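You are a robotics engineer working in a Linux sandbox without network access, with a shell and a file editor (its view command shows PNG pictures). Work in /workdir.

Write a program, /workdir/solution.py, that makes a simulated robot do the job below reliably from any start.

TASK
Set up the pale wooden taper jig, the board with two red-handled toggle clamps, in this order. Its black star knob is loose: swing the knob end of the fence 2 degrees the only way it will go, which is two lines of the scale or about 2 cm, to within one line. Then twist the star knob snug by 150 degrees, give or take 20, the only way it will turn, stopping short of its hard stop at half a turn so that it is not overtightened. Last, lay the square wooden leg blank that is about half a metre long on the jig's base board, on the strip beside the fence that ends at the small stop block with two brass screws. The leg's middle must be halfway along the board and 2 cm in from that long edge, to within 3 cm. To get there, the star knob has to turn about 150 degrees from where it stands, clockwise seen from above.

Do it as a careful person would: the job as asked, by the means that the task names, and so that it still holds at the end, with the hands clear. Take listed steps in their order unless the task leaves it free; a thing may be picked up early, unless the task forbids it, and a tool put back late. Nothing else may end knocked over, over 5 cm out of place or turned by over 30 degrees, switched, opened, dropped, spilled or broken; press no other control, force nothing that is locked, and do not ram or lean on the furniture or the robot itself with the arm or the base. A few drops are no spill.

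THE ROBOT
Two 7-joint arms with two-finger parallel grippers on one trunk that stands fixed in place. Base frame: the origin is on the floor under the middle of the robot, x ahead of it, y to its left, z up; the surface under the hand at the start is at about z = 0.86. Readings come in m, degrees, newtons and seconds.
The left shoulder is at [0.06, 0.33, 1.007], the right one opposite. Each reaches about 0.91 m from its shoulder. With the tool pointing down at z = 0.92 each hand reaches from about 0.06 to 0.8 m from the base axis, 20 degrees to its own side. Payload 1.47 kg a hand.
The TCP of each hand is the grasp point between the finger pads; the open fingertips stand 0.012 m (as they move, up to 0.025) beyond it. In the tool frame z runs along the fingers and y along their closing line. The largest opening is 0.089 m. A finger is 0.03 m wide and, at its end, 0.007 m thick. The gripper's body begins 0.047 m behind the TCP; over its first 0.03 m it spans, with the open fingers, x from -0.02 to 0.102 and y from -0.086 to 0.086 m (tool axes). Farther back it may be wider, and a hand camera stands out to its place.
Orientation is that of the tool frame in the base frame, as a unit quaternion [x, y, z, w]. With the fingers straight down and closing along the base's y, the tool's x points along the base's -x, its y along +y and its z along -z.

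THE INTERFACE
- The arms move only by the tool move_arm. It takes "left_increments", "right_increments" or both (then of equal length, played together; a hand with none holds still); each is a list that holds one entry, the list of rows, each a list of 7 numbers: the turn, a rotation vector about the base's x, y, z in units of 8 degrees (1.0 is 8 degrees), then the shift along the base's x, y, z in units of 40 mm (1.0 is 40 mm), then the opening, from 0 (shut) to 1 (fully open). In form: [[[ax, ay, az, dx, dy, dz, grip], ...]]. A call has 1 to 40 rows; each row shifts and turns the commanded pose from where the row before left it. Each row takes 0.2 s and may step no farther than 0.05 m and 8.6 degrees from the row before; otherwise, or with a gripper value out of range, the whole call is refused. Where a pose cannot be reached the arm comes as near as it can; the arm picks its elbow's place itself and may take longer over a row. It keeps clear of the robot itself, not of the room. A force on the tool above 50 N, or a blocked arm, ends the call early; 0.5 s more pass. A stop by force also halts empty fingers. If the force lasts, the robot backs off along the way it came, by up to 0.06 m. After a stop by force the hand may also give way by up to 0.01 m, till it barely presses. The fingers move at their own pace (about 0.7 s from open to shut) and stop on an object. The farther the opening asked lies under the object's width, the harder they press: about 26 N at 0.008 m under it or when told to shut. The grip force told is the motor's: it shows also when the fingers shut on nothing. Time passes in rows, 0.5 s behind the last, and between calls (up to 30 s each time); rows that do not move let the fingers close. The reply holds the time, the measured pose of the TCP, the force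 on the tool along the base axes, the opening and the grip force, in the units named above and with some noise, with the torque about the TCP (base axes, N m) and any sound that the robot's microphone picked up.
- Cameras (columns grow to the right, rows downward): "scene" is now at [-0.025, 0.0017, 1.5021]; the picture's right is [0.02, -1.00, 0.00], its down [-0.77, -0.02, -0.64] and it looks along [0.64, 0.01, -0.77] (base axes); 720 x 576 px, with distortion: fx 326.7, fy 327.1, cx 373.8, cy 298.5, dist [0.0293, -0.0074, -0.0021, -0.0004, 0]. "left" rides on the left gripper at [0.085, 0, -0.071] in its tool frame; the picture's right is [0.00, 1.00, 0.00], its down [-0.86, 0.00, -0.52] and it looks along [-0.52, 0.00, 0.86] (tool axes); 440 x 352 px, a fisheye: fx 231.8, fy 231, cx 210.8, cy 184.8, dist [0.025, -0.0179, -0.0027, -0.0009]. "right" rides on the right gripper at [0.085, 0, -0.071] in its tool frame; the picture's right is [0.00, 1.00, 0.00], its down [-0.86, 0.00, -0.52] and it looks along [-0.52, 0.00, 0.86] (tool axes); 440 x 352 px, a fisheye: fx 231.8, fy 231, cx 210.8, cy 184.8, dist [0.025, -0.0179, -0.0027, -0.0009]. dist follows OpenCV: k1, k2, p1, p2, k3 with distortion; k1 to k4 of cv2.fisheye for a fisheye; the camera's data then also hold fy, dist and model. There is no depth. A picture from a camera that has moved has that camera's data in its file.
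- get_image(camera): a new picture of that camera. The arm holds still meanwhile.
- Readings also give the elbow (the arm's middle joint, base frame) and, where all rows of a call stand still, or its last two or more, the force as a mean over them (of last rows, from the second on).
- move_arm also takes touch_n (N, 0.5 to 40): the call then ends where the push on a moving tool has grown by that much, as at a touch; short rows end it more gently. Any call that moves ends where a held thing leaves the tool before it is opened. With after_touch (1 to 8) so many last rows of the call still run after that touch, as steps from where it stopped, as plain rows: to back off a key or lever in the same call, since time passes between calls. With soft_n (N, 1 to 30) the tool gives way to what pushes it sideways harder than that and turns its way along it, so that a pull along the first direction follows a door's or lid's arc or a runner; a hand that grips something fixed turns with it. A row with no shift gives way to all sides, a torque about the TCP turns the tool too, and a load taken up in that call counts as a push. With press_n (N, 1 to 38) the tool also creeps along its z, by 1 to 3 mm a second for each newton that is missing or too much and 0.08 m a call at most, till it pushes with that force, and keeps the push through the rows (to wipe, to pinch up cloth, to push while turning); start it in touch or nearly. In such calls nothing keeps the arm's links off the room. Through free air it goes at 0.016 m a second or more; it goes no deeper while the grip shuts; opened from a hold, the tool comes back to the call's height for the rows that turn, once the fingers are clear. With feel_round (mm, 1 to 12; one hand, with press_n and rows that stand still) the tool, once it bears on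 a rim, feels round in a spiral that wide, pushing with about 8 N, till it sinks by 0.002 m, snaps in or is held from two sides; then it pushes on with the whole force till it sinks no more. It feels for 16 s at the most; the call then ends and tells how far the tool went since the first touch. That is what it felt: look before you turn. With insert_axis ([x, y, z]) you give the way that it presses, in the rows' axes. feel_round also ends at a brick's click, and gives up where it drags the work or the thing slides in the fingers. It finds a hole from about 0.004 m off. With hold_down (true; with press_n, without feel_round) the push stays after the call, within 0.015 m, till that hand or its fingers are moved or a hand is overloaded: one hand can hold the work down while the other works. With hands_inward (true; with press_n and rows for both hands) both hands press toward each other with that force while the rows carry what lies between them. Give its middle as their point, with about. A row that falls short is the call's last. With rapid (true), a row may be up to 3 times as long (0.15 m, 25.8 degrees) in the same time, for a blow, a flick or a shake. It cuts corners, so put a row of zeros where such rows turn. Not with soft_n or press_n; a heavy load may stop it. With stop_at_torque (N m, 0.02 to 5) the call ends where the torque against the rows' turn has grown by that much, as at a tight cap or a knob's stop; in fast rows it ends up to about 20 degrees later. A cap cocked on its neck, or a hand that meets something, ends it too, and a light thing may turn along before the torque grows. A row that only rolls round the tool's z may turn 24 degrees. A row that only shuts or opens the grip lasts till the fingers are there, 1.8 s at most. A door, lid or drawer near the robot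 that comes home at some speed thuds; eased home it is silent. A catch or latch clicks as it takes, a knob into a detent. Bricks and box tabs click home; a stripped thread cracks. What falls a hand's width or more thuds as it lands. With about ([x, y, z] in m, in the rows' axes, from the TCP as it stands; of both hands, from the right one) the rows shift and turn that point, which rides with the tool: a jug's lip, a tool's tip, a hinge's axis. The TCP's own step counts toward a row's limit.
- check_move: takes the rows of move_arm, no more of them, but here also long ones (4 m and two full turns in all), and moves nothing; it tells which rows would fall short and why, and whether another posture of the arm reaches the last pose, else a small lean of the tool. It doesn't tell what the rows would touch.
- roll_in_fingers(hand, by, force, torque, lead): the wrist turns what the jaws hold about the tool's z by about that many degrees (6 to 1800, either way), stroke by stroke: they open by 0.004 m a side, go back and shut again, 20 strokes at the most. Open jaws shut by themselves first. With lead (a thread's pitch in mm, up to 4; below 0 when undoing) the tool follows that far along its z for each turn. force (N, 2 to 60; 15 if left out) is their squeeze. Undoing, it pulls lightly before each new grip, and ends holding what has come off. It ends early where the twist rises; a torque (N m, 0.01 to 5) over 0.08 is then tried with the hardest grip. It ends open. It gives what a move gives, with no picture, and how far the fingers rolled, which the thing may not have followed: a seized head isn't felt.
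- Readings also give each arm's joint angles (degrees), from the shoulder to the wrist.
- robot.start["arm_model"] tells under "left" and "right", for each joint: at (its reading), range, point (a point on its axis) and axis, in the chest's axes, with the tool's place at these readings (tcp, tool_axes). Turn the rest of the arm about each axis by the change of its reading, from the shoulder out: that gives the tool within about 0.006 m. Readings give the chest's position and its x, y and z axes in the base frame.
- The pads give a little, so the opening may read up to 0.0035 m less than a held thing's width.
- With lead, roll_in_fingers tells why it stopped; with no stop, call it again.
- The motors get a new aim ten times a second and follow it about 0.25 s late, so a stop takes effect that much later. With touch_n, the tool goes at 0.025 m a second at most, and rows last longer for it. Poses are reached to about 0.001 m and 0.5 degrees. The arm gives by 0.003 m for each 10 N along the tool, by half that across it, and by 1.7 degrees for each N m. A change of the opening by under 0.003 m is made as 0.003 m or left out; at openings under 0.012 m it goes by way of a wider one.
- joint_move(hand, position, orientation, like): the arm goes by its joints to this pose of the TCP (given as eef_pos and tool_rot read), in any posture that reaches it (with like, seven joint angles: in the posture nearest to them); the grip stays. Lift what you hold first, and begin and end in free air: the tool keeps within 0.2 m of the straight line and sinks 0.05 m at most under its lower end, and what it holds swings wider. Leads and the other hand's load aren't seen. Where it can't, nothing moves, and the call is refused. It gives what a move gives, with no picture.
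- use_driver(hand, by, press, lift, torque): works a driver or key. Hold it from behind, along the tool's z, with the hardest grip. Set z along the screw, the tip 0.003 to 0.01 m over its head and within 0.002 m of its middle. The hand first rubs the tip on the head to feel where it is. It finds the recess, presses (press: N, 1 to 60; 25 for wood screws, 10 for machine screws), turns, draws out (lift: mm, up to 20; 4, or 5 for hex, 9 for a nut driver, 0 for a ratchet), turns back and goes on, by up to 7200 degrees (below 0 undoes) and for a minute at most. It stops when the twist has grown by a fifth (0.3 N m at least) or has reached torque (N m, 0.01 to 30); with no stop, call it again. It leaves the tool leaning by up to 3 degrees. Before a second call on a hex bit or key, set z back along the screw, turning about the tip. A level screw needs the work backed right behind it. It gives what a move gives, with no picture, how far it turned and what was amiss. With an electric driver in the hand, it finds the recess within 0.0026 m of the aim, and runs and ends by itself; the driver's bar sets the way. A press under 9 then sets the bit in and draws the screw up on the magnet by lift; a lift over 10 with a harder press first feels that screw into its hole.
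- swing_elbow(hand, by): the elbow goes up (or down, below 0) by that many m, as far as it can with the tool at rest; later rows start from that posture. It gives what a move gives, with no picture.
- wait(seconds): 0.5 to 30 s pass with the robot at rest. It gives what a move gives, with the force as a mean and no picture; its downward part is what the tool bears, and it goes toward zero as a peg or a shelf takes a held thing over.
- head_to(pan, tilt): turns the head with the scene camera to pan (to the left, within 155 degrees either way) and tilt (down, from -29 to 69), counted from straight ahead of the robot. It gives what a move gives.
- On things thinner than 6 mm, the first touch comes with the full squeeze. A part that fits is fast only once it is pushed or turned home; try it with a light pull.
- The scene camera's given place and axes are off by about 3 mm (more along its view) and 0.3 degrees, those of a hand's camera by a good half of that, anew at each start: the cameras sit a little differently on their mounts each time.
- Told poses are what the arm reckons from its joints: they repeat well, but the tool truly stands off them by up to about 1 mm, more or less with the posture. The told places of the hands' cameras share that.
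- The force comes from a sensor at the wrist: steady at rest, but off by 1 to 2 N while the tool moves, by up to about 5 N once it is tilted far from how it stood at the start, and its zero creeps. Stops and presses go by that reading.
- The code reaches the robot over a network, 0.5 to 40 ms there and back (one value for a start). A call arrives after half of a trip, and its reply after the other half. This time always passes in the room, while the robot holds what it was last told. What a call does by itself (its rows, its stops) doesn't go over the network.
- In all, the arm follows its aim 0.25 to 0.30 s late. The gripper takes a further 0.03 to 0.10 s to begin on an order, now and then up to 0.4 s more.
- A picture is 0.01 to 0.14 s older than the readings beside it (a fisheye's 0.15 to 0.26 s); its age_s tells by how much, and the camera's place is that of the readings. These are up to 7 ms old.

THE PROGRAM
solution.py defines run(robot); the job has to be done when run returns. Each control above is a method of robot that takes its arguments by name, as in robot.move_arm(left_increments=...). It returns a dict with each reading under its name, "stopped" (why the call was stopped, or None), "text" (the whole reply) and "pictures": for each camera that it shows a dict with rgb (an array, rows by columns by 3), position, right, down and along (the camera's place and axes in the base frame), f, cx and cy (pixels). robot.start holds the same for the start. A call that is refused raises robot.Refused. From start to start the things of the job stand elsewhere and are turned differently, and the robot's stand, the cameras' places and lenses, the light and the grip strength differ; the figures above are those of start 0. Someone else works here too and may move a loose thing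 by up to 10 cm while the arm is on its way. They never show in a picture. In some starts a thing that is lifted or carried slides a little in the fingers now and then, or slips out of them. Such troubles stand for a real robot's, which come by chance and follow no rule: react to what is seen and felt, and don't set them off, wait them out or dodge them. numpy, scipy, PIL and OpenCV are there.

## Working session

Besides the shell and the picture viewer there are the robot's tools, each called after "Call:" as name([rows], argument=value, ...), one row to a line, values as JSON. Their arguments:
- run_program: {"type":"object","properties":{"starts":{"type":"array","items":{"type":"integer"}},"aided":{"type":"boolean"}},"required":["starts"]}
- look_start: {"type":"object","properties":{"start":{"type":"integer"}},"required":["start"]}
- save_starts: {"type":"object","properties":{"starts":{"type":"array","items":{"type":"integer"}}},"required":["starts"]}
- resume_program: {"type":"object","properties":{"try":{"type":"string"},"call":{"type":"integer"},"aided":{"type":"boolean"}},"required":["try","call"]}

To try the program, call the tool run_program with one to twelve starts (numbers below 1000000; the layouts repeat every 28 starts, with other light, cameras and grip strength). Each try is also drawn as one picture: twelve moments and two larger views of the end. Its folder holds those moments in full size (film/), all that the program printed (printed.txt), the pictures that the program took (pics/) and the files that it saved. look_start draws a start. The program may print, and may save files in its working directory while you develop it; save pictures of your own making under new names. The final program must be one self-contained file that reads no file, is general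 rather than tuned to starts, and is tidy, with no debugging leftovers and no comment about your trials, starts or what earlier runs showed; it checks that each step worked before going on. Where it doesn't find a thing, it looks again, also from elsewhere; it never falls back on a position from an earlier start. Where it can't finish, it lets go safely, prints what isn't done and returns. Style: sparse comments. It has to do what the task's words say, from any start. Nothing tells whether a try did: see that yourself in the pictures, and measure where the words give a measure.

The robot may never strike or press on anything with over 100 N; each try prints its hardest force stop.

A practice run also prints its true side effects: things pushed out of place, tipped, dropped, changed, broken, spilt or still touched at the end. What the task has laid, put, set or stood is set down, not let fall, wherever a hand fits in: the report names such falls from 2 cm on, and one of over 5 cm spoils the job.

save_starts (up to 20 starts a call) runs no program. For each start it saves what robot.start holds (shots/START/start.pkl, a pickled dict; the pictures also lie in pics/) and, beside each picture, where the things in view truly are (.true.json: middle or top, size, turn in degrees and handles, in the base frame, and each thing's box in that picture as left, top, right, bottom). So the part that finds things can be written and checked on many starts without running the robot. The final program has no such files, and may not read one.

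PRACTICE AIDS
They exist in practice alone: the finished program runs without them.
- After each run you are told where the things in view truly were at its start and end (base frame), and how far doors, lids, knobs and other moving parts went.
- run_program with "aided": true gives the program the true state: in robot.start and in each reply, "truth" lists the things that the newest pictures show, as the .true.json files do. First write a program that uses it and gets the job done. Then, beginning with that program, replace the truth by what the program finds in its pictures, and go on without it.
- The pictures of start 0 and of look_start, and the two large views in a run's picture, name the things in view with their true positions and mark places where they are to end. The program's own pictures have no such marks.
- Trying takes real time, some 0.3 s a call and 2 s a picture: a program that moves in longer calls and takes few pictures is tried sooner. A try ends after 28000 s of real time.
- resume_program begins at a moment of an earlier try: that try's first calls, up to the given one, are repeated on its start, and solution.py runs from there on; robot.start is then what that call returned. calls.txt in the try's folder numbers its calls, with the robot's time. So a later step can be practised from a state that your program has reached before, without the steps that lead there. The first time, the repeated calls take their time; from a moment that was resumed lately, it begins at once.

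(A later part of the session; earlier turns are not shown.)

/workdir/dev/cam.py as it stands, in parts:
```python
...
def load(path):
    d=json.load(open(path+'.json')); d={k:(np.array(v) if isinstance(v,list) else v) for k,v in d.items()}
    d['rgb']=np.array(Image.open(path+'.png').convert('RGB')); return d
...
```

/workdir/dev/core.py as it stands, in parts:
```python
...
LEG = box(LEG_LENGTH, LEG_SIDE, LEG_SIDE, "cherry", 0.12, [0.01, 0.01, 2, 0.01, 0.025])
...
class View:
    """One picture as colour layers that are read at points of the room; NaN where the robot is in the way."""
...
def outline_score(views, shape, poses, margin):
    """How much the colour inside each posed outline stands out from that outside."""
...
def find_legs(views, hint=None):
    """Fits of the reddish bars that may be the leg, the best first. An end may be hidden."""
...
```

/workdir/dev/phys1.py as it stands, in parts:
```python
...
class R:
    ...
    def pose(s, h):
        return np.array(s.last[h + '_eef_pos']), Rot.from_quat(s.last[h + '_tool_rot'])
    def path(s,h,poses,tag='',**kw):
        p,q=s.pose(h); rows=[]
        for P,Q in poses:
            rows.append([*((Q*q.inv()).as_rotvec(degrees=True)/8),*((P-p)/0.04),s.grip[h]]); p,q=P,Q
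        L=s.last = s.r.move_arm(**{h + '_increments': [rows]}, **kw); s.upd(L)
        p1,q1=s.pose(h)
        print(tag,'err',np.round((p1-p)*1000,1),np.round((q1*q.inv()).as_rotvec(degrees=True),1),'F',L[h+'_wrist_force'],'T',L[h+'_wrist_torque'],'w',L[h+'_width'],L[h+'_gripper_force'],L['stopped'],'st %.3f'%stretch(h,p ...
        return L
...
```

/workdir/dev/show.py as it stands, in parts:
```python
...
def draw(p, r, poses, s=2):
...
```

View /workdir/dev/show.png

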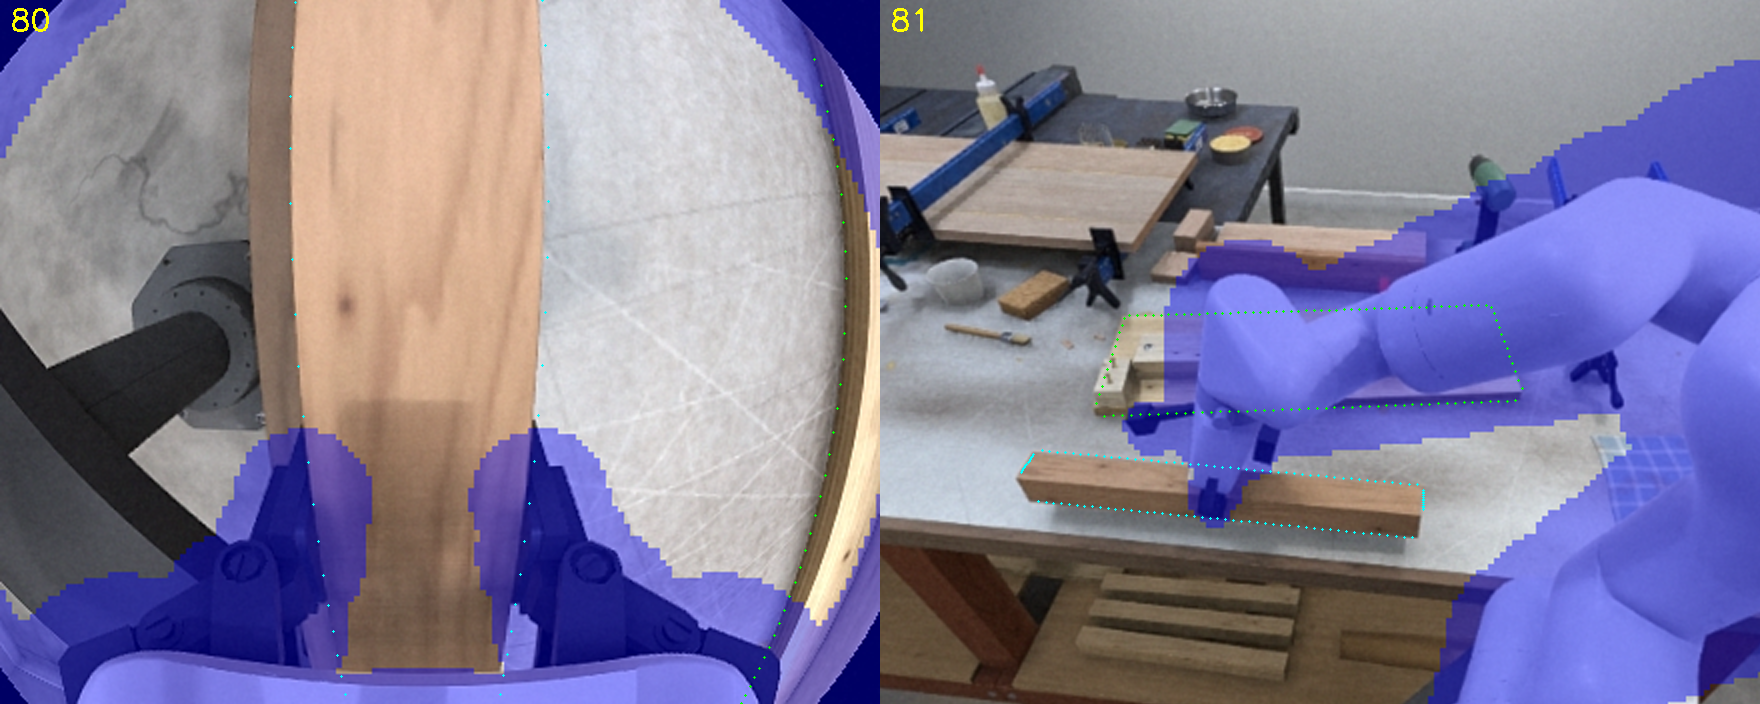

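Call:
run_program(starts=[3,17,0,25,24,27], aided=true)

```text
start 3: the program ran to its end; ended at 165 s after 107 calls; force stops 0; side effects: none; picture: runs/011_start3/film.png
truly, at the start (base frame, m): jig fence middle [0.56, 0.077, 0.897], turned to 0.0 degrees (shut 0.0, open 5.0); star knob middle [0.56, -0.168, 0.934], turned to -0.0 degrees (shut 180.0, open 0.0); footboard leg middle [0.328, 0.19, 0.882], turned -90.0 degrees; taper jig middle [0.583, 0.08, 0.884], turned -90.0 degrees; left toggle arm middle [0.538, 0.21, 0.965], turned to 87.2 degrees (shut -1.0, open 92.0); right toggle arm middle [0.538, -0.04, 0.965], turned to 87.2 degrees (shut -1.0, open 92.0); inner rail clamp crank middle [0.523, -0.352, 0.937], turned to -900.0 degrees (shut 1800.0, open -2925.0); left toggle clamp middle [0.611, 0.21, 0.953], turned to 62.0 degrees (shut -3.0, open 62.0); right toggle clamp middle [0.611, -0.04, 0.953], turned to 62.0 degrees (shut -3.0, open 62.0); near heel screw middle [0.486, 0.37, 0.903], slid to 0.0 (shut -0.025, open 0.014); inner rail clamp jaw middle [0.625, -0.35, 0.923], slid to -0.008 (shut 0.016, open -0.026); cotton rag middle [0.322, -0.471, 0.861], its own corners [[0.178, -0.345, 0.861], [0.193, -0.604, 0.862], [0.456, -0.593, 0.861], [0.441, -0.334, 0.862]], 100% lying open
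truly, at the end (base frame, m): jig fence middle [0.551, 0.078, 0.897], turned to 2.0 degrees (shut 0.0, open 5.0); star knob middle [0.543, -0.167, 0.934], turned to 149.8 degrees (shut 180.0, open 0.0); footboard leg middle [0.483, 0.082, 0.9], turned -92.0 degrees; taper jig middle [0.583, 0.08, 0.884], turned -90.0 degrees; outer rail clamp crank middle [0.523, -0.566, 0.943], turned to -900.0 degrees (shut 1800.0, open -2925.0)
truly, parts that move: jig fence turns from 0 (shut) to 5 (open) degrees: 0 at the start, 0 to 2.3 on the way, 2 at the end; star knob turns from 180 (shut) to 0 (open) degrees: -0 at the start, -0 to 149.8 on the way, 149.8 at the end; left toggle arm turns from -1 (shut) to 92 (open) degrees: 87.2 at the start, 87.2 to 87.2 on the way, 87.2 at the end; right toggle arm turns from -1 (shut) to 92 (open) degrees: 87.2 at the start, 87.2 to 87.2 on the way, 87.2 at the end; inner rail clamp crank turns from 1800 (shut) to -2925 (open) degrees: -900 at the start, -900 to -900 on the way, -900 at the end; left toggle clamp turns from -3 (shut) to 62 (open) degrees: 62 at the start, 62 to 62 on the way, 62 at the end; right toggle clamp turns from -3 (shut) to 62 (open) degrees: 62 at the start, 62 to 62 on the way, 62 at the end; near heel screw slides from -25 (shut) to 14 (open) mm: 0 at the start, 0 to 0 on the way, 0 at the end
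Done: fence swung 1.9 degrees, knob twisted 150 degrees, leg -1 mm off halfway and 20 mm in from the edge.

start 17: the program ran to its end; ended at 174 s after 105 calls; force stops 0; side effects: none; picture: runs/011_start17/film.png
truly, at the start (base frame, m): jig fence middle [0.553, 0.592, 0.897], turned to 0.0 degrees (shut 0.0, open 5.0); star knob middle [0.726, 0.419, 0.934], turned to -0.0 degrees (shut 180.0, open 0.0); footboard leg middle [0.329, 0.437, 0.882], turned -45.0 degrees; taper jig middle [0.568, 0.61, 0.884], turned -45.0 degrees; left toggle arm middle [0.444, 0.671, 0.965], turned to 87.2 degrees (shut -1.0, open 92.0); right bar clamp crank middle [0.321, 0.939, 0.944], turned to -0.6 degrees (shut 1800.0, open -2925.0); wood chip middle [0.251, 0.895, 0.861], turned 95.0 degrees; left toggle clamp middle [0.495, 0.722, 0.953], turned to 62.0 degrees (shut -3.0, open 62.0); glue brush middle [0.154, 0.998, 0.866], turned -53.0 degrees
truly, at the end (base frame, m): jig fence middle [0.546, 0.586, 0.897], turned to 2.1 degrees (shut 0.0, open 5.0); star knob middle [0.712, 0.407, 0.934], turned to 149.6 degrees (shut 180.0, open 0.0); footboard leg middle [0.502, 0.539, 0.9], turned -46.0 degrees; taper jig middle [0.567, 0.611, 0.884], turned -45.0 degrees
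truly, parts that move: jig fence turns from 0 (shut) to 5 (open) degrees: 0 at the start, 0 to 2.2 on the way, 2.1 at the end; star knob turns from 180 (shut) to 0 (open) degrees: -0 at the start, -0 to 149.6 on the way, 149.6 at the end; left toggle arm turns from -1 (shut) to 92 (open) degrees: 87.2 at the start, 87.2 to 87.2 on the way, 87.2 at the end; right bar clamp crank turns from 1800 (shut) to -2925 (open) degrees: -0.6 at the start, -0.6 to -0.6 on the way, -0.6 at the end; left toggle clamp turns from -3 (shut) to 62 (open) degrees: 62 at the start, 62 to 62 on the way, 62 at the end; right toggle arm turns from -1 (shut) to 92 (open) degrees: 87.2 at the start, 87.2 to 87.2 on the way, 87.2 at the end; right toggle clamp turns from -3 (shut) to 62 (open) degrees: 62 at the start, 62 to 62 on the way, 62 at the end; inner rail clamp crank turns from 1800 (shut) to -2925 (open) degrees: -900 at the start, -900 to -900 on the way, -900 at the end
Done: fence swung 2.0 degrees, knob twisted 150 degrees, leg -0 mm off halfway and 22 mm in from the edge.

start 0: the program ran to its end; ended at 149 s after 97 calls; force stops 0; side effects: none; picture: runs/011_start0/film.png
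truly, at the start (base frame, m): jig fence middle [0.56, -0.023, 0.897], turned to 0.0 degrees (shut 0.0, open 5.0); star knob middle [0.56, -0.268, 0.934], turned to -0.0 degrees (shut 180.0, open 0.0); footboard leg middle [0.413, 0.122, 0.882], turned -90.0 degrees; taper jig middle [0.583, -0.02, 0.884], turned -90.0 degrees; left toggle arm middle [0.538, 0.11, 0.965], turned to 87.2 degrees (shut -1.0, open 92.0); right toggle arm middle [0.538, -0.14, 0.965], turned to 87.2 degrees (shut -1.0, open 92.0); left toggle clamp middle [0.611, 0.11, 0.953], turned to 62.0 degrees (shut -3.0, open 62.0); right toggle clamp middle [0.611, -0.14, 0.953], turned to 62.0 degrees (shut -3.0, open 62.0); inner rail clamp crank middle [0.523, -0.452, 0.937], turned to -900.0 degrees (shut 1800.0, open -2925.0)
truly, at the end (base frame, m): jig fence middle [0.552, -0.022, 0.897], turned to 1.9 degrees (shut 0.0, open 5.0); star knob middle [0.544, -0.267, 0.934], turned to 150.3 degrees (shut 180.0, open 0.0); footboard leg middle [0.479, -0.021, 0.9], turned -91.0 degrees; taper jig middle [0.583, -0.02, 0.884], turned -90.0 degrees; cotton rag middle [0.321, -0.571, 0.861], its own corners [[0.178, -0.445, 0.861], [0.193, -0.704, 0.862], [0.456, -0.693, 0.861], [0.441, -0.434, 0.862]], 100% lying open; outer rail clamp crank middle [0.523, -0.666, 0.943], turned to -900.0 degrees (shut 1800.0, open -2925.0)
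truly, parts that move: jig fence turns from 0 (shut) to 5 (open) degrees: 0 at the start, 0 to 2.3 on the way, 1.9 at the end; star knob turns from 180 (shut) to 0 (open) degrees: -0 at the start, -0 to 150.3 on the way, 150.3 at the end; left toggle arm turns from -1 (shut) to 92 (open) degrees: 87.2 at the start, 87.2 to 87.2 on the way, 87.2 at the end; right toggle arm turns from -1 (shut) to 92 (open) degrees: 87.2 at the start, 87.2 to 87.2 on the way, 87.2 at the end; left toggle clamp turns from -3 (shut) to 62 (open) degrees: 62 at the start, 62 to 62 on the way, 62 at the end; right toggle clamp turns from -3 (shut) to 62 (open) degrees: 62 at the start, 62 to 62 on the way, 62 at the end; inner rail clamp crank turns from 1800 (shut) to -2925 (open) degrees: -900 at the start, -900 to -900 on the way, -900 at the end; outer rail clamp crank turns from 1800 (shut) to -2925 (open) degrees: -900 at the start, -900 to -900 on the way, -900 at the end
Done: fence swung 1.7 degrees, knob twisted 150 degrees, leg 0 mm off halfway and 16 mm in from the edge.

start 25: the program ran to its end; ended at 167 s after 105 calls; force stops 0; side effects: none; picture: runs/011_start25/film.png
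truly, at the start (base frame, m): jig fence middle [0.76, 0.127, 0.897], turned to 0.0 degrees (shut 0.0, open 5.0); star knob middle [0.76, -0.118, 0.934], turned to -0.0 degrees (shut 180.0, open 0.0); footboard leg middle [0.605, 0.313, 0.882], turned -90.0 degrees; taper jig middle [0.783, 0.13, 0.884], turned -90.0 degrees; cotton rag middle [0.522, -0.422, 0.861], its own corners [[0.378, -0.295, 0.861], [0.393, -0.555, 0.862], [0.656, -0.543, 0.861], [0.641, -0.284, 0.862]], 100% lying open
truly, at the end (base frame, m): jig fence middle [0.751, 0.126, 0.897], turned to 2.1 degrees (shut 0.0, open 5.0); star knob middle [0.743, -0.118, 0.934], turned to 150.0 degrees (shut 180.0, open 0.0); footboard leg middle [0.688, 0.125, 0.9], turned -92.0 degrees; taper jig middle [0.783, 0.129, 0.884], turned -90.0 degrees
truly, parts that move: jig fence turns from 0 (shut) to 5 (open) degrees: 0 at the start, 0 to 2.1 on the way, 2.1 at the end; star knob turns from 180 (shut) to 0 (open) degrees: -0 at the start, -0 to 150 on the way, 150 at the end; inner rail clamp crank turns from 1800 (shut) to -2925 (open) degrees: -900 at the start, -900 to -900 on the way, -900 at the end; right toggle arm turns from -1 (shut) to 92 (open) degrees: 87.2 at the start, 87.2 to 87.2 on the way, 87.2 at the end; right toggle clamp turns from -3 (shut) to 62 (open) degrees: 62 at the start, 62 to 62 on the way, 62 at the end; inner rail clamp jaw slides from 16 (shut) to -26 (open) mm: -8 at the start, -8 to -8 on the way, -8 at the end; left toggle arm turns from -1 (shut) to 92 (open) degrees: 87.2 at the start, 87.2 to 87.2 on the way, 87.2 at the end; chuck turns from 0 (shut) to 360 (open) degrees: -0 at the start, -0 to -0 on the way, -0 at the end
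Done: fence swung 2.0 degrees, knob twisted 150 degrees, leg 1 mm off halfway and 23 mm in from the edge.

start 24: the program ran to its end; ended at 166 s after 106 calls; force stops 0; side effects: none; picture: runs/011_start24/film.png
truly, at the start (base frame, m): jig fence middle [0.56, 0.077, 0.897], turned to 0.0 degrees (shut 0.0, open 5.0); star knob middle [0.56, -0.168, 0.934], turned to -0.0 degrees (shut 180.0, open 0.0); footboard leg middle [0.363, 0.189, 0.882], turned -90.0 degrees; taper jig middle [0.583, 0.08, 0.884], turned -90.0 degrees; left toggle arm middle [0.538, 0.21, 0.965], turned to 87.2 degrees (shut -1.0, open 92.0); right toggle arm middle [0.538, -0.04, 0.965], turned to 87.2 degrees (shut -1.0, open 92.0); left toggle clamp middle [0.611, 0.21, 0.953], turned to 62.0 degrees (shut -3.0, open 62.0); right toggle clamp middle [0.611, -0.04, 0.953], turned to 62.0 degrees (shut -3.0, open 62.0); inner rail clamp crank middle [0.523, -0.352, 0.937], turned to -900.0 degrees (shut 1800.0, open -2925.0); cotton rag middle [0.322, -0.471, 0.861], its own corners [[0.178, -0.345, 0.861], [0.193, -0.604, 0.862], [0.456, -0.593, 0.861], [0.441, -0.334, 0.862]], 100% lying open; inner rail clamp jaw middle [0.625, -0.35, 0.923], slid to -0.008 (shut 0.016, open -0.026)
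truly, at the end (base frame, m): jig fence middle [0.552, 0.077, 0.897], turned to 1.9 degrees (shut 0.0, open 5.0); star knob middle [0.544, -0.168, 0.934], turned to 150.1 degrees (shut 180.0, open 0.0); footboard leg middle [0.485, 0.078, 0.9], turned -92.0 degrees; taper jig middle [0.583, 0.079, 0.884], turned -90.0 degrees; outer rail clamp crank middle [0.523, -0.566, 0.943], turned to -900.0 degrees (shut 1800.0, open -2925.0)
truly, parts that move: jig fence turns from 0 (shut) to 5 (open) degrees: 0 at the start, 0 to 2 on the way, 1.9 at the end; star knob turns from 180 (shut) to 0 (open) degrees: -0 at the start, -0 to 150.1 on the way, 150.1 at the end; left toggle arm turns from -1 (shut) to 92 (open) degrees: 87.2 at the start, 87.2 to 87.2 on the way, 87.2 at the end; right toggle arm turns from -1 (shut) to 92 (open) degrees: 87.2 at the start, 87.2 to 87.2 on the way, 87.2 at the end; left toggle clamp turns from -3 (shut) to 62 (open) degrees: 62 at the start, 62 to 62 on the way, 62 at the end; right toggle clamp turns from -3 (shut) to 62 (open) degrees: 62 at the start, 62 to 62 on the way, 62 at the end; inner rail clamp crank turns from 1800 (shut) to -2925 (open) degrees: -900 at the start, -900 to -900 on the way, -900 at the end; inner rail clamp jaw slides from 16 (shut) to -26 (open) mm: -8 at the start, -8 to -8 on the way, -8 at the end
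Done: fence swung 1.9 degrees, knob twisted 150 degrees, leg -0 mm off halfway and 21 mm in from the edge.

start 27: the program ran to its end; ended at 171 s after 107 calls; force stops 0; side effects: none; picture: runs/011_start27/film.png
truly, at the start (base frame, m): jig fence middle [0.649, 0.128, 0.897], turned to 0.0 degrees (shut 0.0, open 5.0); star knob middle [0.732, -0.102, 0.934], turned to 0.0 degrees (shut 180.0, open 0.0); footboard leg middle [0.395, 0.247, 0.882], turned -90.0 degrees; taper jig middle [0.67, 0.139, 0.884], turned -70.0 degrees; left toggle arm middle [0.583, 0.246, 0.965], turned to 87.2 degrees (shut -1.0, open 92.0); left toggle clamp middle [0.652, 0.27, 0.953], turned to 62.0 degrees (shut -3.0, open 62.0); right toggle arm middle [0.668, 0.01, 0.965], turned to 87.2 degrees (shut -1.0, open 92.0); inner rail clamp crank middle [0.673, -0.302, 0.937], turned to -900.0 degrees (shut 1800.0, open -2925.0)
truly, at the end (base frame, m): jig fence middle [0.641, 0.125, 0.897], turned to 2.1 degrees (shut 0.0, open 5.0); star knob middle [0.716, -0.108, 0.934], turned to 150.5 degrees (shut 180.0, open 0.0); footboard leg middle [0.585, 0.101, 0.9], turned -72.0 degrees; taper jig middle [0.67, 0.139, 0.884], turned -70.0 degrees
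truly, parts that move: jig fence turns from 0 (shut) to 5 (open) degrees: 0 at the start, 0 to 2.1 on the way, 2.1 at the end; star knob turns from 180 (shut) to 0 (open) degrees: 0 at the start, 0 to 150.5 on the way, 150.5 at the end; left toggle arm turns from -1 (shut) to 92 (open) degrees: 87.2 at the start, 87.2 to 87.2 on the way, 87.2 at the end; left toggle clamp turns from -3 (shut) to 62 (open) degrees: 62 at the start, 62 to 62 on the way, 62 at the end; right toggle arm turns from -1 (shut) to 92 (open) degrees: 87.2 at the start, 87.2 to 87.2 on the way, 87.2 at the end; inner rail clamp crank turns from 1800 (shut) to -2925 (open) degrees: -900 at the start, -900 to -900 on the way, -900 at the end; right toggle clamp turns from -3 (shut) to 62 (open) degrees: 62 at the start, 62 to 62 on the way, 62 at the end; inner rail clamp jaw slides from 16 (shut) to -26 (open) mm: -8 at the start, -8 to -8 on the way, -8 at the end
Done: fence swung 2.1 degrees, knob twisted 150 degrees, leg -1 mm off halfway and 23 mm in from the edge.
```

Call:
run_program(starts=[29,60,89,119,149,178,207,236,265], aided=true)

```text
start 29: the program ran to its end; ended at 169 s after 106 calls; force stops 0; side effects: none; picture: runs/012_start29/film.png
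truly, at the start (base frame, m): jig fence middle [0.76, 0.077, 0.897], turned to 0.0 degrees (shut 0.0, open 5.0); star knob middle [0.76, -0.168, 0.934], turned to -0.0 degrees (shut 180.0, open 0.0); footboard leg middle [0.506, 0.27, 0.882], turned -90.0 degrees; taper jig middle [0.783, 0.08, 0.884], turned -90.0 degrees; left toggle arm middle [0.738, 0.21, 0.965], turned to 87.2 degrees (shut -1.0, open 92.0)
truly, at the end (base frame, m): jig fence middle [0.751, 0.077, 0.897], turned to 2.0 degrees (shut 0.0, open 5.0); star knob middle [0.742, -0.167, 0.934], turned to 150.0 degrees (shut 180.0, open 0.0); footboard leg middle [0.685, 0.086, 0.9], turned -92.0 degrees; taper jig middle [0.783, 0.08, 0.884], turned -90.0 degrees
truly, parts that move: jig fence turns from 0 (shut) to 5 (open) degrees: 0 at the start, 0 to 2.1 on the way, 2 at the end; star knob turns from 180 (shut) to 0 (open) degrees: -0 at the start, -0 to 150 on the way, 150 at the end; left toggle arm turns from -1 (shut) to 92 (open) degrees: 87.2 at the start, 87.2 to 87.2 on the way, 87.2 at the end; inner rail clamp crank turns from 1800 (shut) to -2925 (open) degrees: -900 at the start, -900 to -900 on the way, -900 at the end; right toggle arm turns from -1 (shut) to 92 (open) degrees: 87.2 at the start, 87.2 to 87.2 on the way, 87.2 at the end; right toggle clamp turns from -3 (shut) to 62 (open) degrees: 62 at the start, 62 to 62 on the way, 62 at the end; inner rail clamp jaw slides from 16 (shut) to -26 (open) mm: -8 at the start, -8 to -8 on the way, -8 at the end; left toggle clamp turns from -3 (shut) to 62 (open) degrees: 62 at the start, 62 to 62 on the way, 62 at the end
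Done: fence swung 2.1 degrees, knob twisted 150 degrees, leg 1 mm off halfway and 20 mm in from the edge.

start 60: the program ran to its end; ended at 117 s after 82 calls; force stops 0; side effects: none; picture: runs/012_start60/film.png
truly, at the start (base frame, m): jig fence middle [0.678, 0.044, 0.897], turned to 0.0 degrees (shut 0.0, open 5.0); star knob middle [0.677, -0.201, 0.934], turned to 0.0 degrees (shut 180.0, open 0.0); footboard leg middle [0.52, 0.126, 0.882], turned -90.0 degrees; taper jig middle [0.701, 0.047, 0.884], turned -90.0 degrees; right toggle arm middle [0.655, -0.073, 0.965], turned to 87.2 degrees (shut -1.0, open 92.0); left toggle arm middle [0.657, 0.177, 0.965], turned to 87.2 degrees (shut -1.0, open 92.0); right toggle clamp middle [0.728, -0.073, 0.953], turned to 62.0 degrees (shut -3.0, open 62.0); left toggle clamp middle [0.73, 0.177, 0.953], turned to 62.0 degrees (shut -3.0, open 62.0); inner rail clamp crank middle [0.673, -0.402, 0.937], turned to -900.0 degrees (shut 1800.0, open -2925.0)
truly, at the end (base frame, m): jig fence middle [0.67, 0.044, 0.897], turned to 1.9 degrees (shut 0.0, open 5.0); star knob middle [0.661, -0.2, 0.934], turned to 150.3 degrees (shut 180.0, open 0.0); footboard leg middle [0.52, 0.126, 0.882], turned -90.0 degrees; taper jig middle [0.701, 0.047, 0.884], turned -90.0 degrees; left toggle clamp middle [0.726, 0.175, 0.953], turned to 62.0 degrees (shut -3.0, open 62.0); left toggle arm middle [0.653, 0.178, 0.965], turned to 87.2 degrees (shut -1.0, open 92.0); narrow rail piece middle [0.94, 0.08, 0.895], turned -91.0 degrees; right toggle clamp middle [0.716, -0.075, 0.953], turned to 62.0 degrees (shut -3.0, open 62.0); right toggle arm middle [0.643, -0.072, 0.965], turned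 to 87.2 degrees (shut -1.0, open 92.0); right bar clamp crank middle [0.792, 0.436, 0.944], turned to -0.6 degrees (shut 1800.0, open -2925.0); rail offcut middle [0.955, 0.343, 0.87], turned -5.0 degrees; right bar clamp jaw middle [0.893, 0.44, 0.923], slid to -0.0001 (shut 0.016, open -0.026); wide rail piece middle [1.065, 0.08, 0.87], turned -89.0 degrees; wood chip middle [0.735, 0.41, 0.861], turned 67.0 degrees; leg offcut middle [1.07, 0.338, 0.882], turned -2.0 degrees; wood chip middle [0.71, 0.455, 0.861], turned 50.0 degrees
truly, parts that move: jig fence turns from 0 (shut) to 5 (open) degrees: 0 at the start, 0 to 2 on the way, 1.9 at the end; star knob turns from 180 (shut) to 0 (open) degrees: 0 at the start, 0 to 150.3 on the way, 150.3 at the end; right toggle arm turns from -1 (shut) to 92 (open) degrees: 87.2 at the start, 87.2 to 87.2 on the way, 87.2 at the end; left toggle arm turns from -1 (shut) to 92 (open) degrees: 87.2 at the start, 87.2 to 87.2 on the way, 87.2 at the end; right toggle clamp turns from -3 (shut) to 62 (open) degrees: 62 at the start, 62 to 62 on the way, 62 at the end; left toggle clamp turns from -3 (shut) to 62 (open) degrees: 62 at the start, 62 to 62 on the way, 62 at the end; inner rail clamp crank turns from 1800 (shut) to -2925 (open) degrees: -900 at the start, -900 to -900 on the way, -900 at the end; inner rail clamp jaw slides from 16 (shut) to -26 (open) mm: -8 at the start, -8 to -8 on the way, -8 at the end
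Not done: laying the leg blank (-3.131018341081248 is not a number from 0 to 1).
Not done: clearing the hands (-3.131018341081248 is not a number from 0 to 1).

start 89: the program ran to its end; ended at 172 s after 105 calls; force stops 0; side effects: none; picture: runs/012_start89/film.png
truly, at the start (base frame, m): jig fence middle [0.76, 0.027, 0.897], turned to 0.0 degrees (shut 0.0, open 5.0); star knob middle [0.76, -0.218, 0.934], turned to -0.0 degrees (shut 180.0, open 0.0); footboard leg middle [0.61, 0.204, 0.882], turned -90.0 degrees; taper jig middle [0.783, 0.03, 0.884], turned -90.0 degrees; right toggle arm middle [0.738, -0.09, 0.965], turned to 87.2 degrees (shut -1.0, open 92.0); left toggle arm middle [0.738, 0.16, 0.965], turned to 87.2 degrees (shut -1.0, open 92.0); inner rail clamp crank middle [0.723, -0.402, 0.937], turned to -900.0 degrees (shut 1800.0, open -2925.0); cotton rag middle [0.521, -0.522, 0.861], its own corners [[0.378, -0.395, 0.861], [0.393, -0.655, 0.862], [0.656, -0.643, 0.861], [0.641, -0.384, 0.862]], 100% lying open
truly, at the end (base frame, m): jig fence middle [0.752, 0.027, 0.897], turned to 1.9 degrees (shut 0.0, open 5.0); star knob middle [0.744, -0.217, 0.934], turned to 149.8 degrees (shut 180.0, open 0.0); footboard leg middle [0.683, 0.025, 0.9], turned -92.0 degrees; taper jig middle [0.783, 0.03, 0.884], turned -90.0 degrees
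truly, parts that move: jig fence turns from 0 (shut) to 5 (open) degrees: 0 at the start, 0 to 2.1 on the way, 1.9 at the end; star knob turns from 180 (shut) to 0 (open) degrees: -0 at the start, -0 to 150 on the way, 149.8 at the end; right toggle arm turns from -1 (shut) to 92 (open) degrees: 87.2 at the start, 87.2 to 87.2 on the way, 87.2 at the end; left toggle arm turns from -1 (shut) to 92 (open) degrees: 87.2 at the start, 87.2 to 87.2 on the way, 87.2 at the end; inner rail clamp crank turns from 1800 (shut) to -2925 (open) degrees: -900 at the start, -900 to -900 on the way, -900 at the end; right toggle clamp turns from -3 (shut) to 62 (open) degrees: 62 at the start, 62 to 62 on the way, 62 at the end; inner rail clamp jaw slides from 16 (shut) to -26 (open) mm: -8 at the start, -8 to -8 on the way, -8 at the end; chuck turns from 0 (shut) to 360 (open) degrees: -0 at the start, -0 to -0 on the way, -0 at the end
Done: fence swung 2.0 degrees, knob twisted 150 degrees, leg -1 mm off halfway and 19 mm in from the edge.

start 119: the program ran to its end; ended at 82 s after 43 calls; force stops 0; side effects: none; picture: runs/012_start119/film.png
truly, at the start (base frame, m): jig fence middle [0.775, 0.141, 0.897], turned to 0.0 degrees (shut 0.0, open 5.0); star knob middle [0.784, -0.103, 0.934], turned to 0.0 degrees (shut 180.0, open 0.0); footboard leg middle [0.604, 0.293, 0.882], turned -90.0 degrees; taper jig middle [0.798, 0.145, 0.884], turned -88.0 degrees; right toggle arm middle [0.757, 0.024, 0.965], turned to 87.2 degrees (shut -1.0, open 92.0)
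truly, at the end (base frame, m): jig fence middle [0.775, 0.141, 0.897], turned to 0.0 degrees (shut 0.0, open 5.0); star knob middle [0.784, -0.103, 0.934], turned to 0.0 degrees (shut 180.0, open 0.0); footboard leg middle [0.604, 0.293, 0.882], turned -90.0 degrees; taper jig middle [0.798, 0.145, 0.884], turned -88.0 degrees
truly, parts that move: jig fence turns from 0 (shut) to 5 (open) degrees: 0 at the start, 0 to 0 on the way, 0 at the end; star knob turns from 180 (shut) to 0 (open) degrees: 0 at the start, 0 to 0 on the way, 0 at the end; right toggle arm turns from -1 (shut) to 92 (open) degrees: 87.2 at the start, 87.2 to 87.2 on the way, 87.2 at the end; inner rail clamp crank turns from 1800 (shut) to -2925 (open) degrees: -900 at the start, -900 to -900 on the way, -900 at the end; right toggle clamp turns from -3 (shut) to 62 (open) degrees: 62 at the start, 62 to 62 on the way, 62 at the end; inner rail clamp jaw slides from 16 (shut) to -26 (open) mm: -8 at the start, -8 to -8 on the way, -8 at the end; chuck turns from 0 (shut) to 360 (open) degrees: -0 at the start, -0 to -0 on the way, -0 at the end; left toggle arm turns from -1 (shut) to 92 (open) degrees: 87.2 at the start, 87.2 to 87.2 on the way, 87.2 at the end
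Not done: swinging the fence, snugging the star knob, laying the leg blank (the fence does not come to its line).

start 149: the program ran to its end; ended at 170 s after 106 calls; force stops 0; side effects: none; picture: runs/012_start149/film.png
truly, at the start (base frame, m): jig fence middle [0.61, 0.027, 0.897], turned to 0.0 degrees (shut 0.0, open 5.0); star knob middle [0.61, -0.218, 0.934], turned to -0.0 degrees (shut 180.0, open 0.0); footboard leg middle [0.364, 0.077, 0.882], turned -90.0 degrees; taper jig middle [0.633, 0.03, 0.884], turned -90.0 degrees; right toggle arm middle [0.588, -0.09, 0.965], turned to 87.2 degrees (shut -1.0, open 92.0); left toggle arm middle [0.588, 0.16, 0.965], turned to 87.2 degrees (shut -1.0, open 92.0); inner rail clamp crank middle [0.573, -0.402, 0.937], turned to -900.0 degrees (shut 1800.0, open -2925.0); right toggle clamp middle [0.661, -0.09, 0.953], turned to 62.0 degrees (shut -3.0, open 62.0); left toggle clamp middle [0.661, 0.16, 0.953], turned to 62.0 degrees (shut -3.0, open 62.0); cotton rag middle [0.371, -0.522, 0.861], its own corners [[0.228, -0.395, 0.861], [0.243, -0.654, 0.862], [0.506, -0.643, 0.861], [0.491, -0.384, 0.862]], 100% lying open; inner rail clamp jaw middle [0.675, -0.4, 0.923], slid to -0.008 (shut 0.016, open -0.026)
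truly, at the end (base frame, m): jig fence middle [0.601, 0.028, 0.897], turned to 1.9 degrees (shut 0.0, open 5.0); star knob middle [0.592, -0.217, 0.934], turned to 149.7 degrees (shut 180.0, open 0.0); footboard leg middle [0.532, 0.025, 0.9], turned -92.0 degrees; taper jig middle [0.632, 0.03, 0.884], turned -90.0 degrees
truly, parts that move: jig fence turns from 0 (shut) to 5 (open) degrees: 0 at the start, 0 to 2.4 on the way, 1.9 at the end; star knob turns from 180 (shut) to 0 (open) degrees: -0 at the start, -0 to 149.7 on the way, 149.7 at the end; right toggle arm turns from -1 (shut) to 92 (open) degrees: 87.2 at the start, 87.2 to 87.2 on the way, 87.2 at the end; left toggle arm turns from -1 (shut) to 92 (open) degrees: 87.2 at the start, 87.2 to 87.2 on the way, 87.2 at the end; inner rail clamp crank turns from 1800 (shut) to -2925 (open) degrees: -900 at the start, -900 to -900 on the way, -900 at the end; right toggle clamp turns from -3 (shut) to 62 (open) degrees: 62 at the start, 62 to 62 on the way, 62 at the end; left toggle clamp turns from -3 (shut) to 62 (open) degrees: 62 at the start, 62 to 62 on the way, 62 at the end; inner rail clamp jaw slides from 16 (shut) to -26 (open) mm: -8 at the start, -8 to -8 on the way, -8 at the end
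Done: fence swung 1.9 degrees, knob twisted 150 degrees, leg -1 mm off halfway and 21 mm in from the edge.

start 178: the program ran to its end; ended at 169 s after 107 calls; force stops 0; side effects: none; picture: runs/012_start178/film.png
truly, at the start (base frame, m): jig fence middle [0.706, 0.074, 0.897], turned to 0.0 degrees (shut 0.0, open 5.0); star knob middle [0.673, -0.168, 0.934], turned to 0.0 degrees (shut 180.0, open 0.0); footboard leg middle [0.471, 0.193, 0.882], turned -90.0 degrees; taper jig middle [0.729, 0.074, 0.884], turned -98.0 degrees; left toggle arm middle [0.702, 0.209, 0.965], turned to 87.2 degrees (shut -1.0, open 92.0); right toggle arm middle [0.668, -0.039, 0.965], turned to 87.2 degrees (shut -1.0, open 92.0); cotton rag middle [0.522, -0.472, 0.861], its own corners [[0.378, -0.345, 0.861], [0.393, -0.605, 0.862], [0.656, -0.593, 0.861], [0.641, -0.334, 0.862]], 100% lying open
truly, at the end (base frame, m): jig fence middle [0.695, 0.076, 0.897], turned to 2.3 degrees (shut 0.0, open 5.0); star knob middle [0.653, -0.165, 0.934], turned to 149.7 degrees (shut 180.0, open 0.0); footboard leg middle [0.63, 0.095, 0.9], turned -100.0 degrees; taper jig middle [0.729, 0.074, 0.884], turned -98.0 degrees
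truly, parts that move: jig fence turns from 0 (shut) to 5 (open) degrees: 0 at the start, 0 to 2.6 on the way, 2.3 at the end; star knob turns from 180 (shut) to 0 (open) degrees: 0 at the start, 0 to 149.7 on the way, 149.7 at the end; left toggle arm turns from -1 (shut) to 92 (open) degrees: 87.2 at the start, 87.2 to 87.2 on the way, 87.2 at the end; right toggle arm turns from -1 (shut) to 92 (open) degrees: 87.2 at the start, 87.2 to 87.2 on the way, 87.2 at the end; inner rail clamp crank turns from 1800 (shut) to -2925 (open) degrees: -900 at the start, -900 to -900 on the way, -900 at the end; right toggle clamp turns from -3 (shut) to 62 (open) degrees: 62 at the start, 62 to 62 on the way, 62 at the end; inner rail clamp jaw slides from 16 (shut) to -26 (open) mm: -8 at the start, -8 to -8 on the way, -8 at the end; left toggle clamp turns from -3 (shut) to 62 (open) degrees: 62 at the start, 62 to 62 on the way, 62 at the end
Done: fence swung 2.2 degrees, knob twisted 150 degrees, leg -3 mm off halfway and 21 mm in from the edge.

start 207: the program ran to its end; ended at 165 s after 106 calls; force stops 0; side effects: none; picture: runs/012_start207/film.png
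truly, at the start (base frame, m): jig fence middle [0.774, 0.046, 0.897], turned to 0.0 degrees (shut 0.0, open 5.0); star knob middle [0.756, -0.198, 0.934], turned to 0.0 degrees (shut 180.0, open 0.0); footboard leg middle [0.544, 0.201, 0.882], turned -90.0 degrees; taper jig middle [0.797, 0.047, 0.884], turned -94.0 degrees; left toggle arm middle [0.761, 0.18, 0.965], turned to 87.2 degrees (shut -1.0, open 92.0)
truly, at the end (base frame, m): jig fence middle [0.764, 0.047, 0.897], turned to 2.2 degrees (shut 0.0, open 5.0); star knob middle [0.738, -0.196, 0.934], turned to 149.8 degrees (shut 180.0, open 0.0); footboard leg middle [0.699, 0.052, 0.9], turned -96.0 degrees; taper jig middle [0.797, 0.047, 0.884], turned -94.0 degrees
truly, parts that move: jig fence turns from 0 (shut) to 5 (open) degrees: 0 at the start, 0 to 2.3 on the way, 2.2 at the end; star knob turns from 180 (shut) to 0 (open) degrees: 0 at the start, 0 to 149.8 on the way, 149.8 at the end; left toggle arm turns from -1 (shut) to 92 (open) degrees: 87.2 at the start, 87.2 to 87.2 on the way, 87.2 at the end; inner rail clamp crank turns from 1800 (shut) to -2925 (open) degrees: -900 at the start, -900 to -900 on the way, -900 at the end; right toggle arm turns from -1 (shut) to 92 (open) degrees: 87.2 at the start, 87.2 to 87.2 on the way, 87.2 at the end; right toggle clamp turns from -3 (shut) to 62 (open) degrees: 62 at the start, 62 to 62 on the way, 62 at the end; inner rail clamp jaw slides from 16 (shut) to -26 (open) mm: -8 at the start, -8 to -8 on the way, -8 at the end; chuck turns from 0 (shut) to 360 (open) degrees: -0 at the start, -0 to -0 on the way, -0 at the end
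Done: fence swung 2.1 degrees, knob twisted 150 degrees, leg 3 mm off halfway and 19 mm in from the edge.

start 236: the program ran to its end; ended at 165 s after 105 calls; force stops 0; side effects: none; picture: runs/012_start236/film.png
truly, at the start (base frame, m): jig fence middle [0.74, 0.066, 0.897], turned to 0.0 degrees (shut 0.0, open 5.0); star knob middle [0.795, -0.173, 0.934], turned to 0.0 degrees (shut 180.0, open 0.0); footboard leg middle [0.49, 0.233, 0.882], turned -90.0 degrees; taper jig middle [0.762, 0.074, 0.884], turned -77.0 degrees; left toggle arm middle [0.689, 0.19, 0.965], turned to 87.2 degrees (shut -1.0, open 92.0)
truly, at the end (base frame, m): jig fence middle [0.731, 0.064, 0.897], turned to 2.2 degrees (shut 0.0, open 5.0); star knob middle [0.777, -0.176, 0.934], turned to 149.9 degrees (shut 180.0, open 0.0); footboard leg middle [0.666, 0.052, 0.9], turned -79.0 degrees; taper jig middle [0.762, 0.074, 0.884], turned -77.0 degrees
truly, parts that move: jig fence turns from 0 (shut) to 5 (open) degrees: 0 at the start, 0 to 2.2 on the way, 2.2 at the end; star knob turns from 180 (shut) to 0 (open) degrees: 0 at the start, 0 to 149.9 on the way, 149.9 at the end; left toggle arm turns from -1 (shut) to 92 (open) degrees: 87.2 at the start, 87.2 to 87.2 on the way, 87.2 at the end; right toggle arm turns from -1 (shut) to 92 (open) degrees: 87.2 at the start, 87.2 to 87.2 on the way, 87.2 at the end; inner rail clamp crank turns from 1800 (shut) to -2925 (open) degrees: -900 at the start, -900 to -900 on the way, -900 at the end; right toggle clamp turns from -3 (shut) to 62 (open) degrees: 62 at the start, 62 to 62 on the way, 62 at the end; inner rail clamp jaw slides from 16 (shut) to -26 (open) mm: -8 at the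 start, -8 to -8 on the way, -8 at the end; left toggle clamp turns from -3 (shut) to 62 (open) degrees: 62 at the start, 62 to 62 on the way, 62 at the end
Done: fence swung 2.1 degrees, knob twisted 150 degrees, leg 3 mm off halfway and 20 mm in from the edge.

start 265: the program ran to its end; ended at 165 s after 106 calls; force stops 0; side effects: none; picture: runs/012_start265/film.png
truly, at the start (base frame, m): jig fence middle [0.76, 0.077, 0.897], turned to 0.0 degrees (shut 0.0, open 5.0); star knob middle [0.76, -0.168, 0.934], turned to -0.0 degrees (shut 180.0, open 0.0); footboard leg middle [0.468, 0.113, 0.882], turned -90.0 degrees; taper jig middle [0.783, 0.08, 0.884], turned -90.0 degrees; left toggle arm middle [0.738, 0.21, 0.965], turned to 87.2 degrees (shut -1.0, open 92.0)
truly, at the end (base frame, m): jig fence middle [0.752, 0.077, 0.897], turned to 1.9 degrees (shut 0.0, open 5.0); star knob middle [0.744, -0.167, 0.934], turned to 150.3 degrees (shut 180.0, open 0.0); footboard leg middle [0.684, 0.073, 0.9], turned -92.0 degrees; taper jig middle [0.783, 0.08, 0.884], turned -90.0 degrees
truly, parts that move: jig fence turns from 0 (shut) to 5 (open) degrees: 0 at the start, 0 to 2.1 on the way, 1.9 at the end; star knob turns from 180 (shut) to 0 (open) degrees: -0 at the start, -0 to 150.3 on the way, 150.3 at the end; left toggle arm turns from -1 (shut) to 92 (open) degrees: 87.2 at the start, 87.2 to 87.2 on the way, 87.2 at the end; inner rail clamp crank turns from 1800 (shut) to -2925 (open) degrees: -900 at the start, -900 to -900 on the way, -900 at the end; right toggle arm turns from -1 (shut) to 92 (open) degrees: 87.2 at the start, 87.2 to 87.2 on the way, 87.2 at the end; right toggle clamp turns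 from -3 (shut) to 62 (open) degrees: 62 at the start, 62 to 62 on the way, 62 at the end; inner rail clamp jaw slides from 16 (shut) to -26 (open) mm: -8 at the start, -8 to -8 on the way, -8 at the end; chuck turns from 0 (shut) to 360 (open) degrees: -0 at the start, -0 to -0 on the way, -0 at the end
Done: fence swung 1.8 degrees, knob twisted 151 degrees, leg -0 mm off halfway and 20 mm in from the edge.
```

```bash
cd /workdir && awk '/>> look_at_leg/{f=1} f' runs/012_start60/trace.txt | cut -c1-170 | head -40; sed -n 7,24p runs/012_start119/trace.txt | cut -c1-260
```

```text
>> look_at_leg
64 move_arm r t 100.2 [0.6301, -0.2018, 1.1698] F [-0.8, -0.5, -0.1] w 0.0888 [17, -2, -2, 99, -11, 52, 20]   
65 joint_move r t 102.6 [0.2691, -0.7843, 1.2102] F [-0.2, -0.4, -0.1] w 0.0888 [-62, -8, -3, 92, 0, 76, 0]   
66 head_to r t 103.6 [0.2696, -0.7842, 1.2098] F [0.1, -0.4, 0.0] w 0.0888 [-62, -8, -3, 92, -1, 76, 0]   
67 pic scene
    find_legs [0.6421, 1.1623, 89.6418, 0.8618, -0.0078] ERR [122.1, 1036.3] yaw -0.4 z 2.3 n 3 sup 1.00 [1 1 1 0]
68 joint_move l t 105.0 [0.3183, 0.6985, 1.2101] F [-1.1, 0.8, -0.3] w 0.0888 [-56, -17, 1, 101, 0, 76, 0]   
69 move_arm l t 107.6 [0.4435, 0.9118, 1.1136] F [-0.8, 0.5, -0.8] w 0.0888 [-64, 38, -4, 48, 33, 82, -69]   
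70 pic left
71 pic scene
    find_legs [0.6476, 1.1478, -90.0415, 0.8536, 0.0012] ERR [127.6, 1021.8] yaw -0.0 z -5.9 n 1 sup 0.91 [1 1 0 1]
72 move_arm l t 108.7 [0.4202, 0.9206, 1.1135] F [-0.7, 0.3, -1.2] w 0.0888 [-67, 38, -4, 48, 34, 83, -71]   
73 pic left
74 pic scene
    find_legs [0.6452, 1.1488, -89.6345, 0.8549, 0.0002] ERR [125.2, 1022.8] yaw 0.4 z -4.6 n 1 sup 0.91 [1 1 0 1]
75 move_arm l t 110.0 [0.4552, 0.9077, 1.1137] F [-0.6, 0.6, -1.4] w 0.0888 [-63, 39, -4, 47, 33, 81, -68]   
76 pic left
77 pic scene
    find_legs [0.6472, 1.1478, -89.9025, 0.8566, 0.0004] ERR [127.2, 1021.8] yaw 0.1 z -2.9 n 1 sup 0.92 [1 1 0 1]
78 move_arm l t 116.7 [0.8024, 0.1494, 1.1137] F [-0.8, 0.4, -1.1] w 0.0888 [8, 40, 16, 50, -22, 60, 22]   
79 pic left
80 pic scene
    find_legs [0.9371, 0.1154, 88.6149, 0.8709, -0.0039] ERR [417.1, -10.6] yaw -1.4 z 11.4 n 2 sup 0.65 [1 1 1 1]
    find_jig [0.7022, 0.0481, -90.2557, 0.86, 0.0] ERR [1.2, 1.1] yaw -0.3 z 0.0
   == leg local [-68.3, 351.6] z 0.8709 yaw -1.1 grip ['left', 0, 40]
>> carry_leg
>> take_leg
81 move_arm REFUSED -3.131018341081248 is not a number from 0 to 1
82 move_arm REFUSED -3.131018341081248 is not a number from 0 to 1
    find_jig [0.8145, 0.1376, -88.2646, 0.86, -0.0] ERR [16.5, -7.4] yaw -0.3 z 0.0
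6 head_to r t 10.7 [0.319, -0.7573, 1.2095] F [0.3, 0.2, 0.2] w 0.0888 [-56, -8, -2, 93, 0, 75, 0]   
<< search_jig 
>> look_at_knob
7 joint_move r t 13.7 [0.4918, -0.2026, 1.2099] F [0.2, 0.1, 0.3] w 0.0888 [16, -18, 0, 101, 0, 76, 0]   
8 move_arm r t 17.6 [0.7656, -0.111, 1.0442] F [0.3, -0.1, -0.2] w 0.0888 [19, 31, 0, 75, -14, 44, 25]   
9 pic right
    find_jig [0.8023, 0.1463, -88.1261, 0.86, -0.0] ERR [4.3, 1.3] yaw -0.1 z 0.0
    find_knob [0.7866, -0.1008, 19.9731, 0.932, -0.0] ERR [2.6, 2.2]
   == fence 0.09 twist 0.0 true 0.0 0.0
>> take_knob
10 move_arm r t 20.3 [0.7421, -0.1045, 1.0404] F [0.5, 0.4, 0.3] w 0.0639 [42, 50, -22, 48, -31, 77, 85]   
11 move_arm r t 22.5 [0.7642, -0.0974, 1.0151] F [0.6, -0.1, -0.4] w 0.0639 [36, 65, -22, 24, -26, 85, 81] {'touch_n': 4.0}  ['right hand out of reach, approached as far as the arm can: row 8 (row 8: the arm is stretched; short by 0.003 m and 0.0 degrees)']
<< take_knob 
>> look_at_knob
12 move_arm r t 23.6 [0.7414, -0.1056, 1.0408] F [0.4, 0.2, 0.2] w 0.0639 [42, 50, -24, 48, -29, 77, 84]   
13 move_arm r t 26.2 [0.7545, -0.1033, 1.0451] F [0.2, 0.0, -0.1] w 0.0888 [22, 29, -2, 78, -13, 42, 26]   
14 pic right
```

```bash
cd /workdir && cat > dev/t4.py <<'EOF'
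import sys, pickle
sys.path.insert(0, '/workdir/dev')
from core import *
from show import draw
P = {n: (c, p, r, t) for n, c, p, r, t in pickle.load(open(sys.argv[1] + '/pics.pkl', 'rb'))}
ims = []
for grp in sys.argv[2:]:
    ns = list(map(int, grp.split(',')))
    views = [View(P[n][1], P[n][2]) for n in ns]
    fits = find_legs(views)
    for f in fits: print(grp, f.pose.round(3), round(f.support, 2), f.sides, outline_score(views, LEG, f.pose, 0.007).round(2))
    im = draw(P[ns[0]][1], P[ns[0]][2], {'leg%d' % i: f.pose for i, f in enumerate(fits)})
    ims.append(im[150:854] if im.shape[0] > 704 else im)
cv2.imwrite('dev/show.png', np.hstack(ims)[..., ::-1])
EOF
python3 dev/t4.py runs/012_start60 67 79,80
```

```text
67 [ 6.4200e-01  1.1620e+00  8.9642e+01  8.6200e-01 -8.0000e-03] 1.0 [1 1 1 0] [0.64]
67 [ 6.4300e-01  1.1600e+00  8.9934e+01  8.6300e-01 -3.0000e-03] 1.0 [1 1 1 0] [0.64]
67 [ 9.5600e-01  1.1900e-01  8.9029e+01  8.6500e-01 -9.0000e-03] 0.8 [1 1 1 1] [0.56]
79,80 [ 9.370e-01  1.160e-01  8.862e+01  8.710e-01 -3.000e-03] 0.65 [1 1 1 1] [1.03]
79,80 [ 9.3700e-01  1.1500e-01  8.8615e+01  8.7100e-01 -4.0000e-03] 0.65 [1 1 1 1] [1.03]
79,80 [ 0.503  0.14  90.263  0.895  0.   ] 0.95 [1 1 1 0] [0.44]
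```

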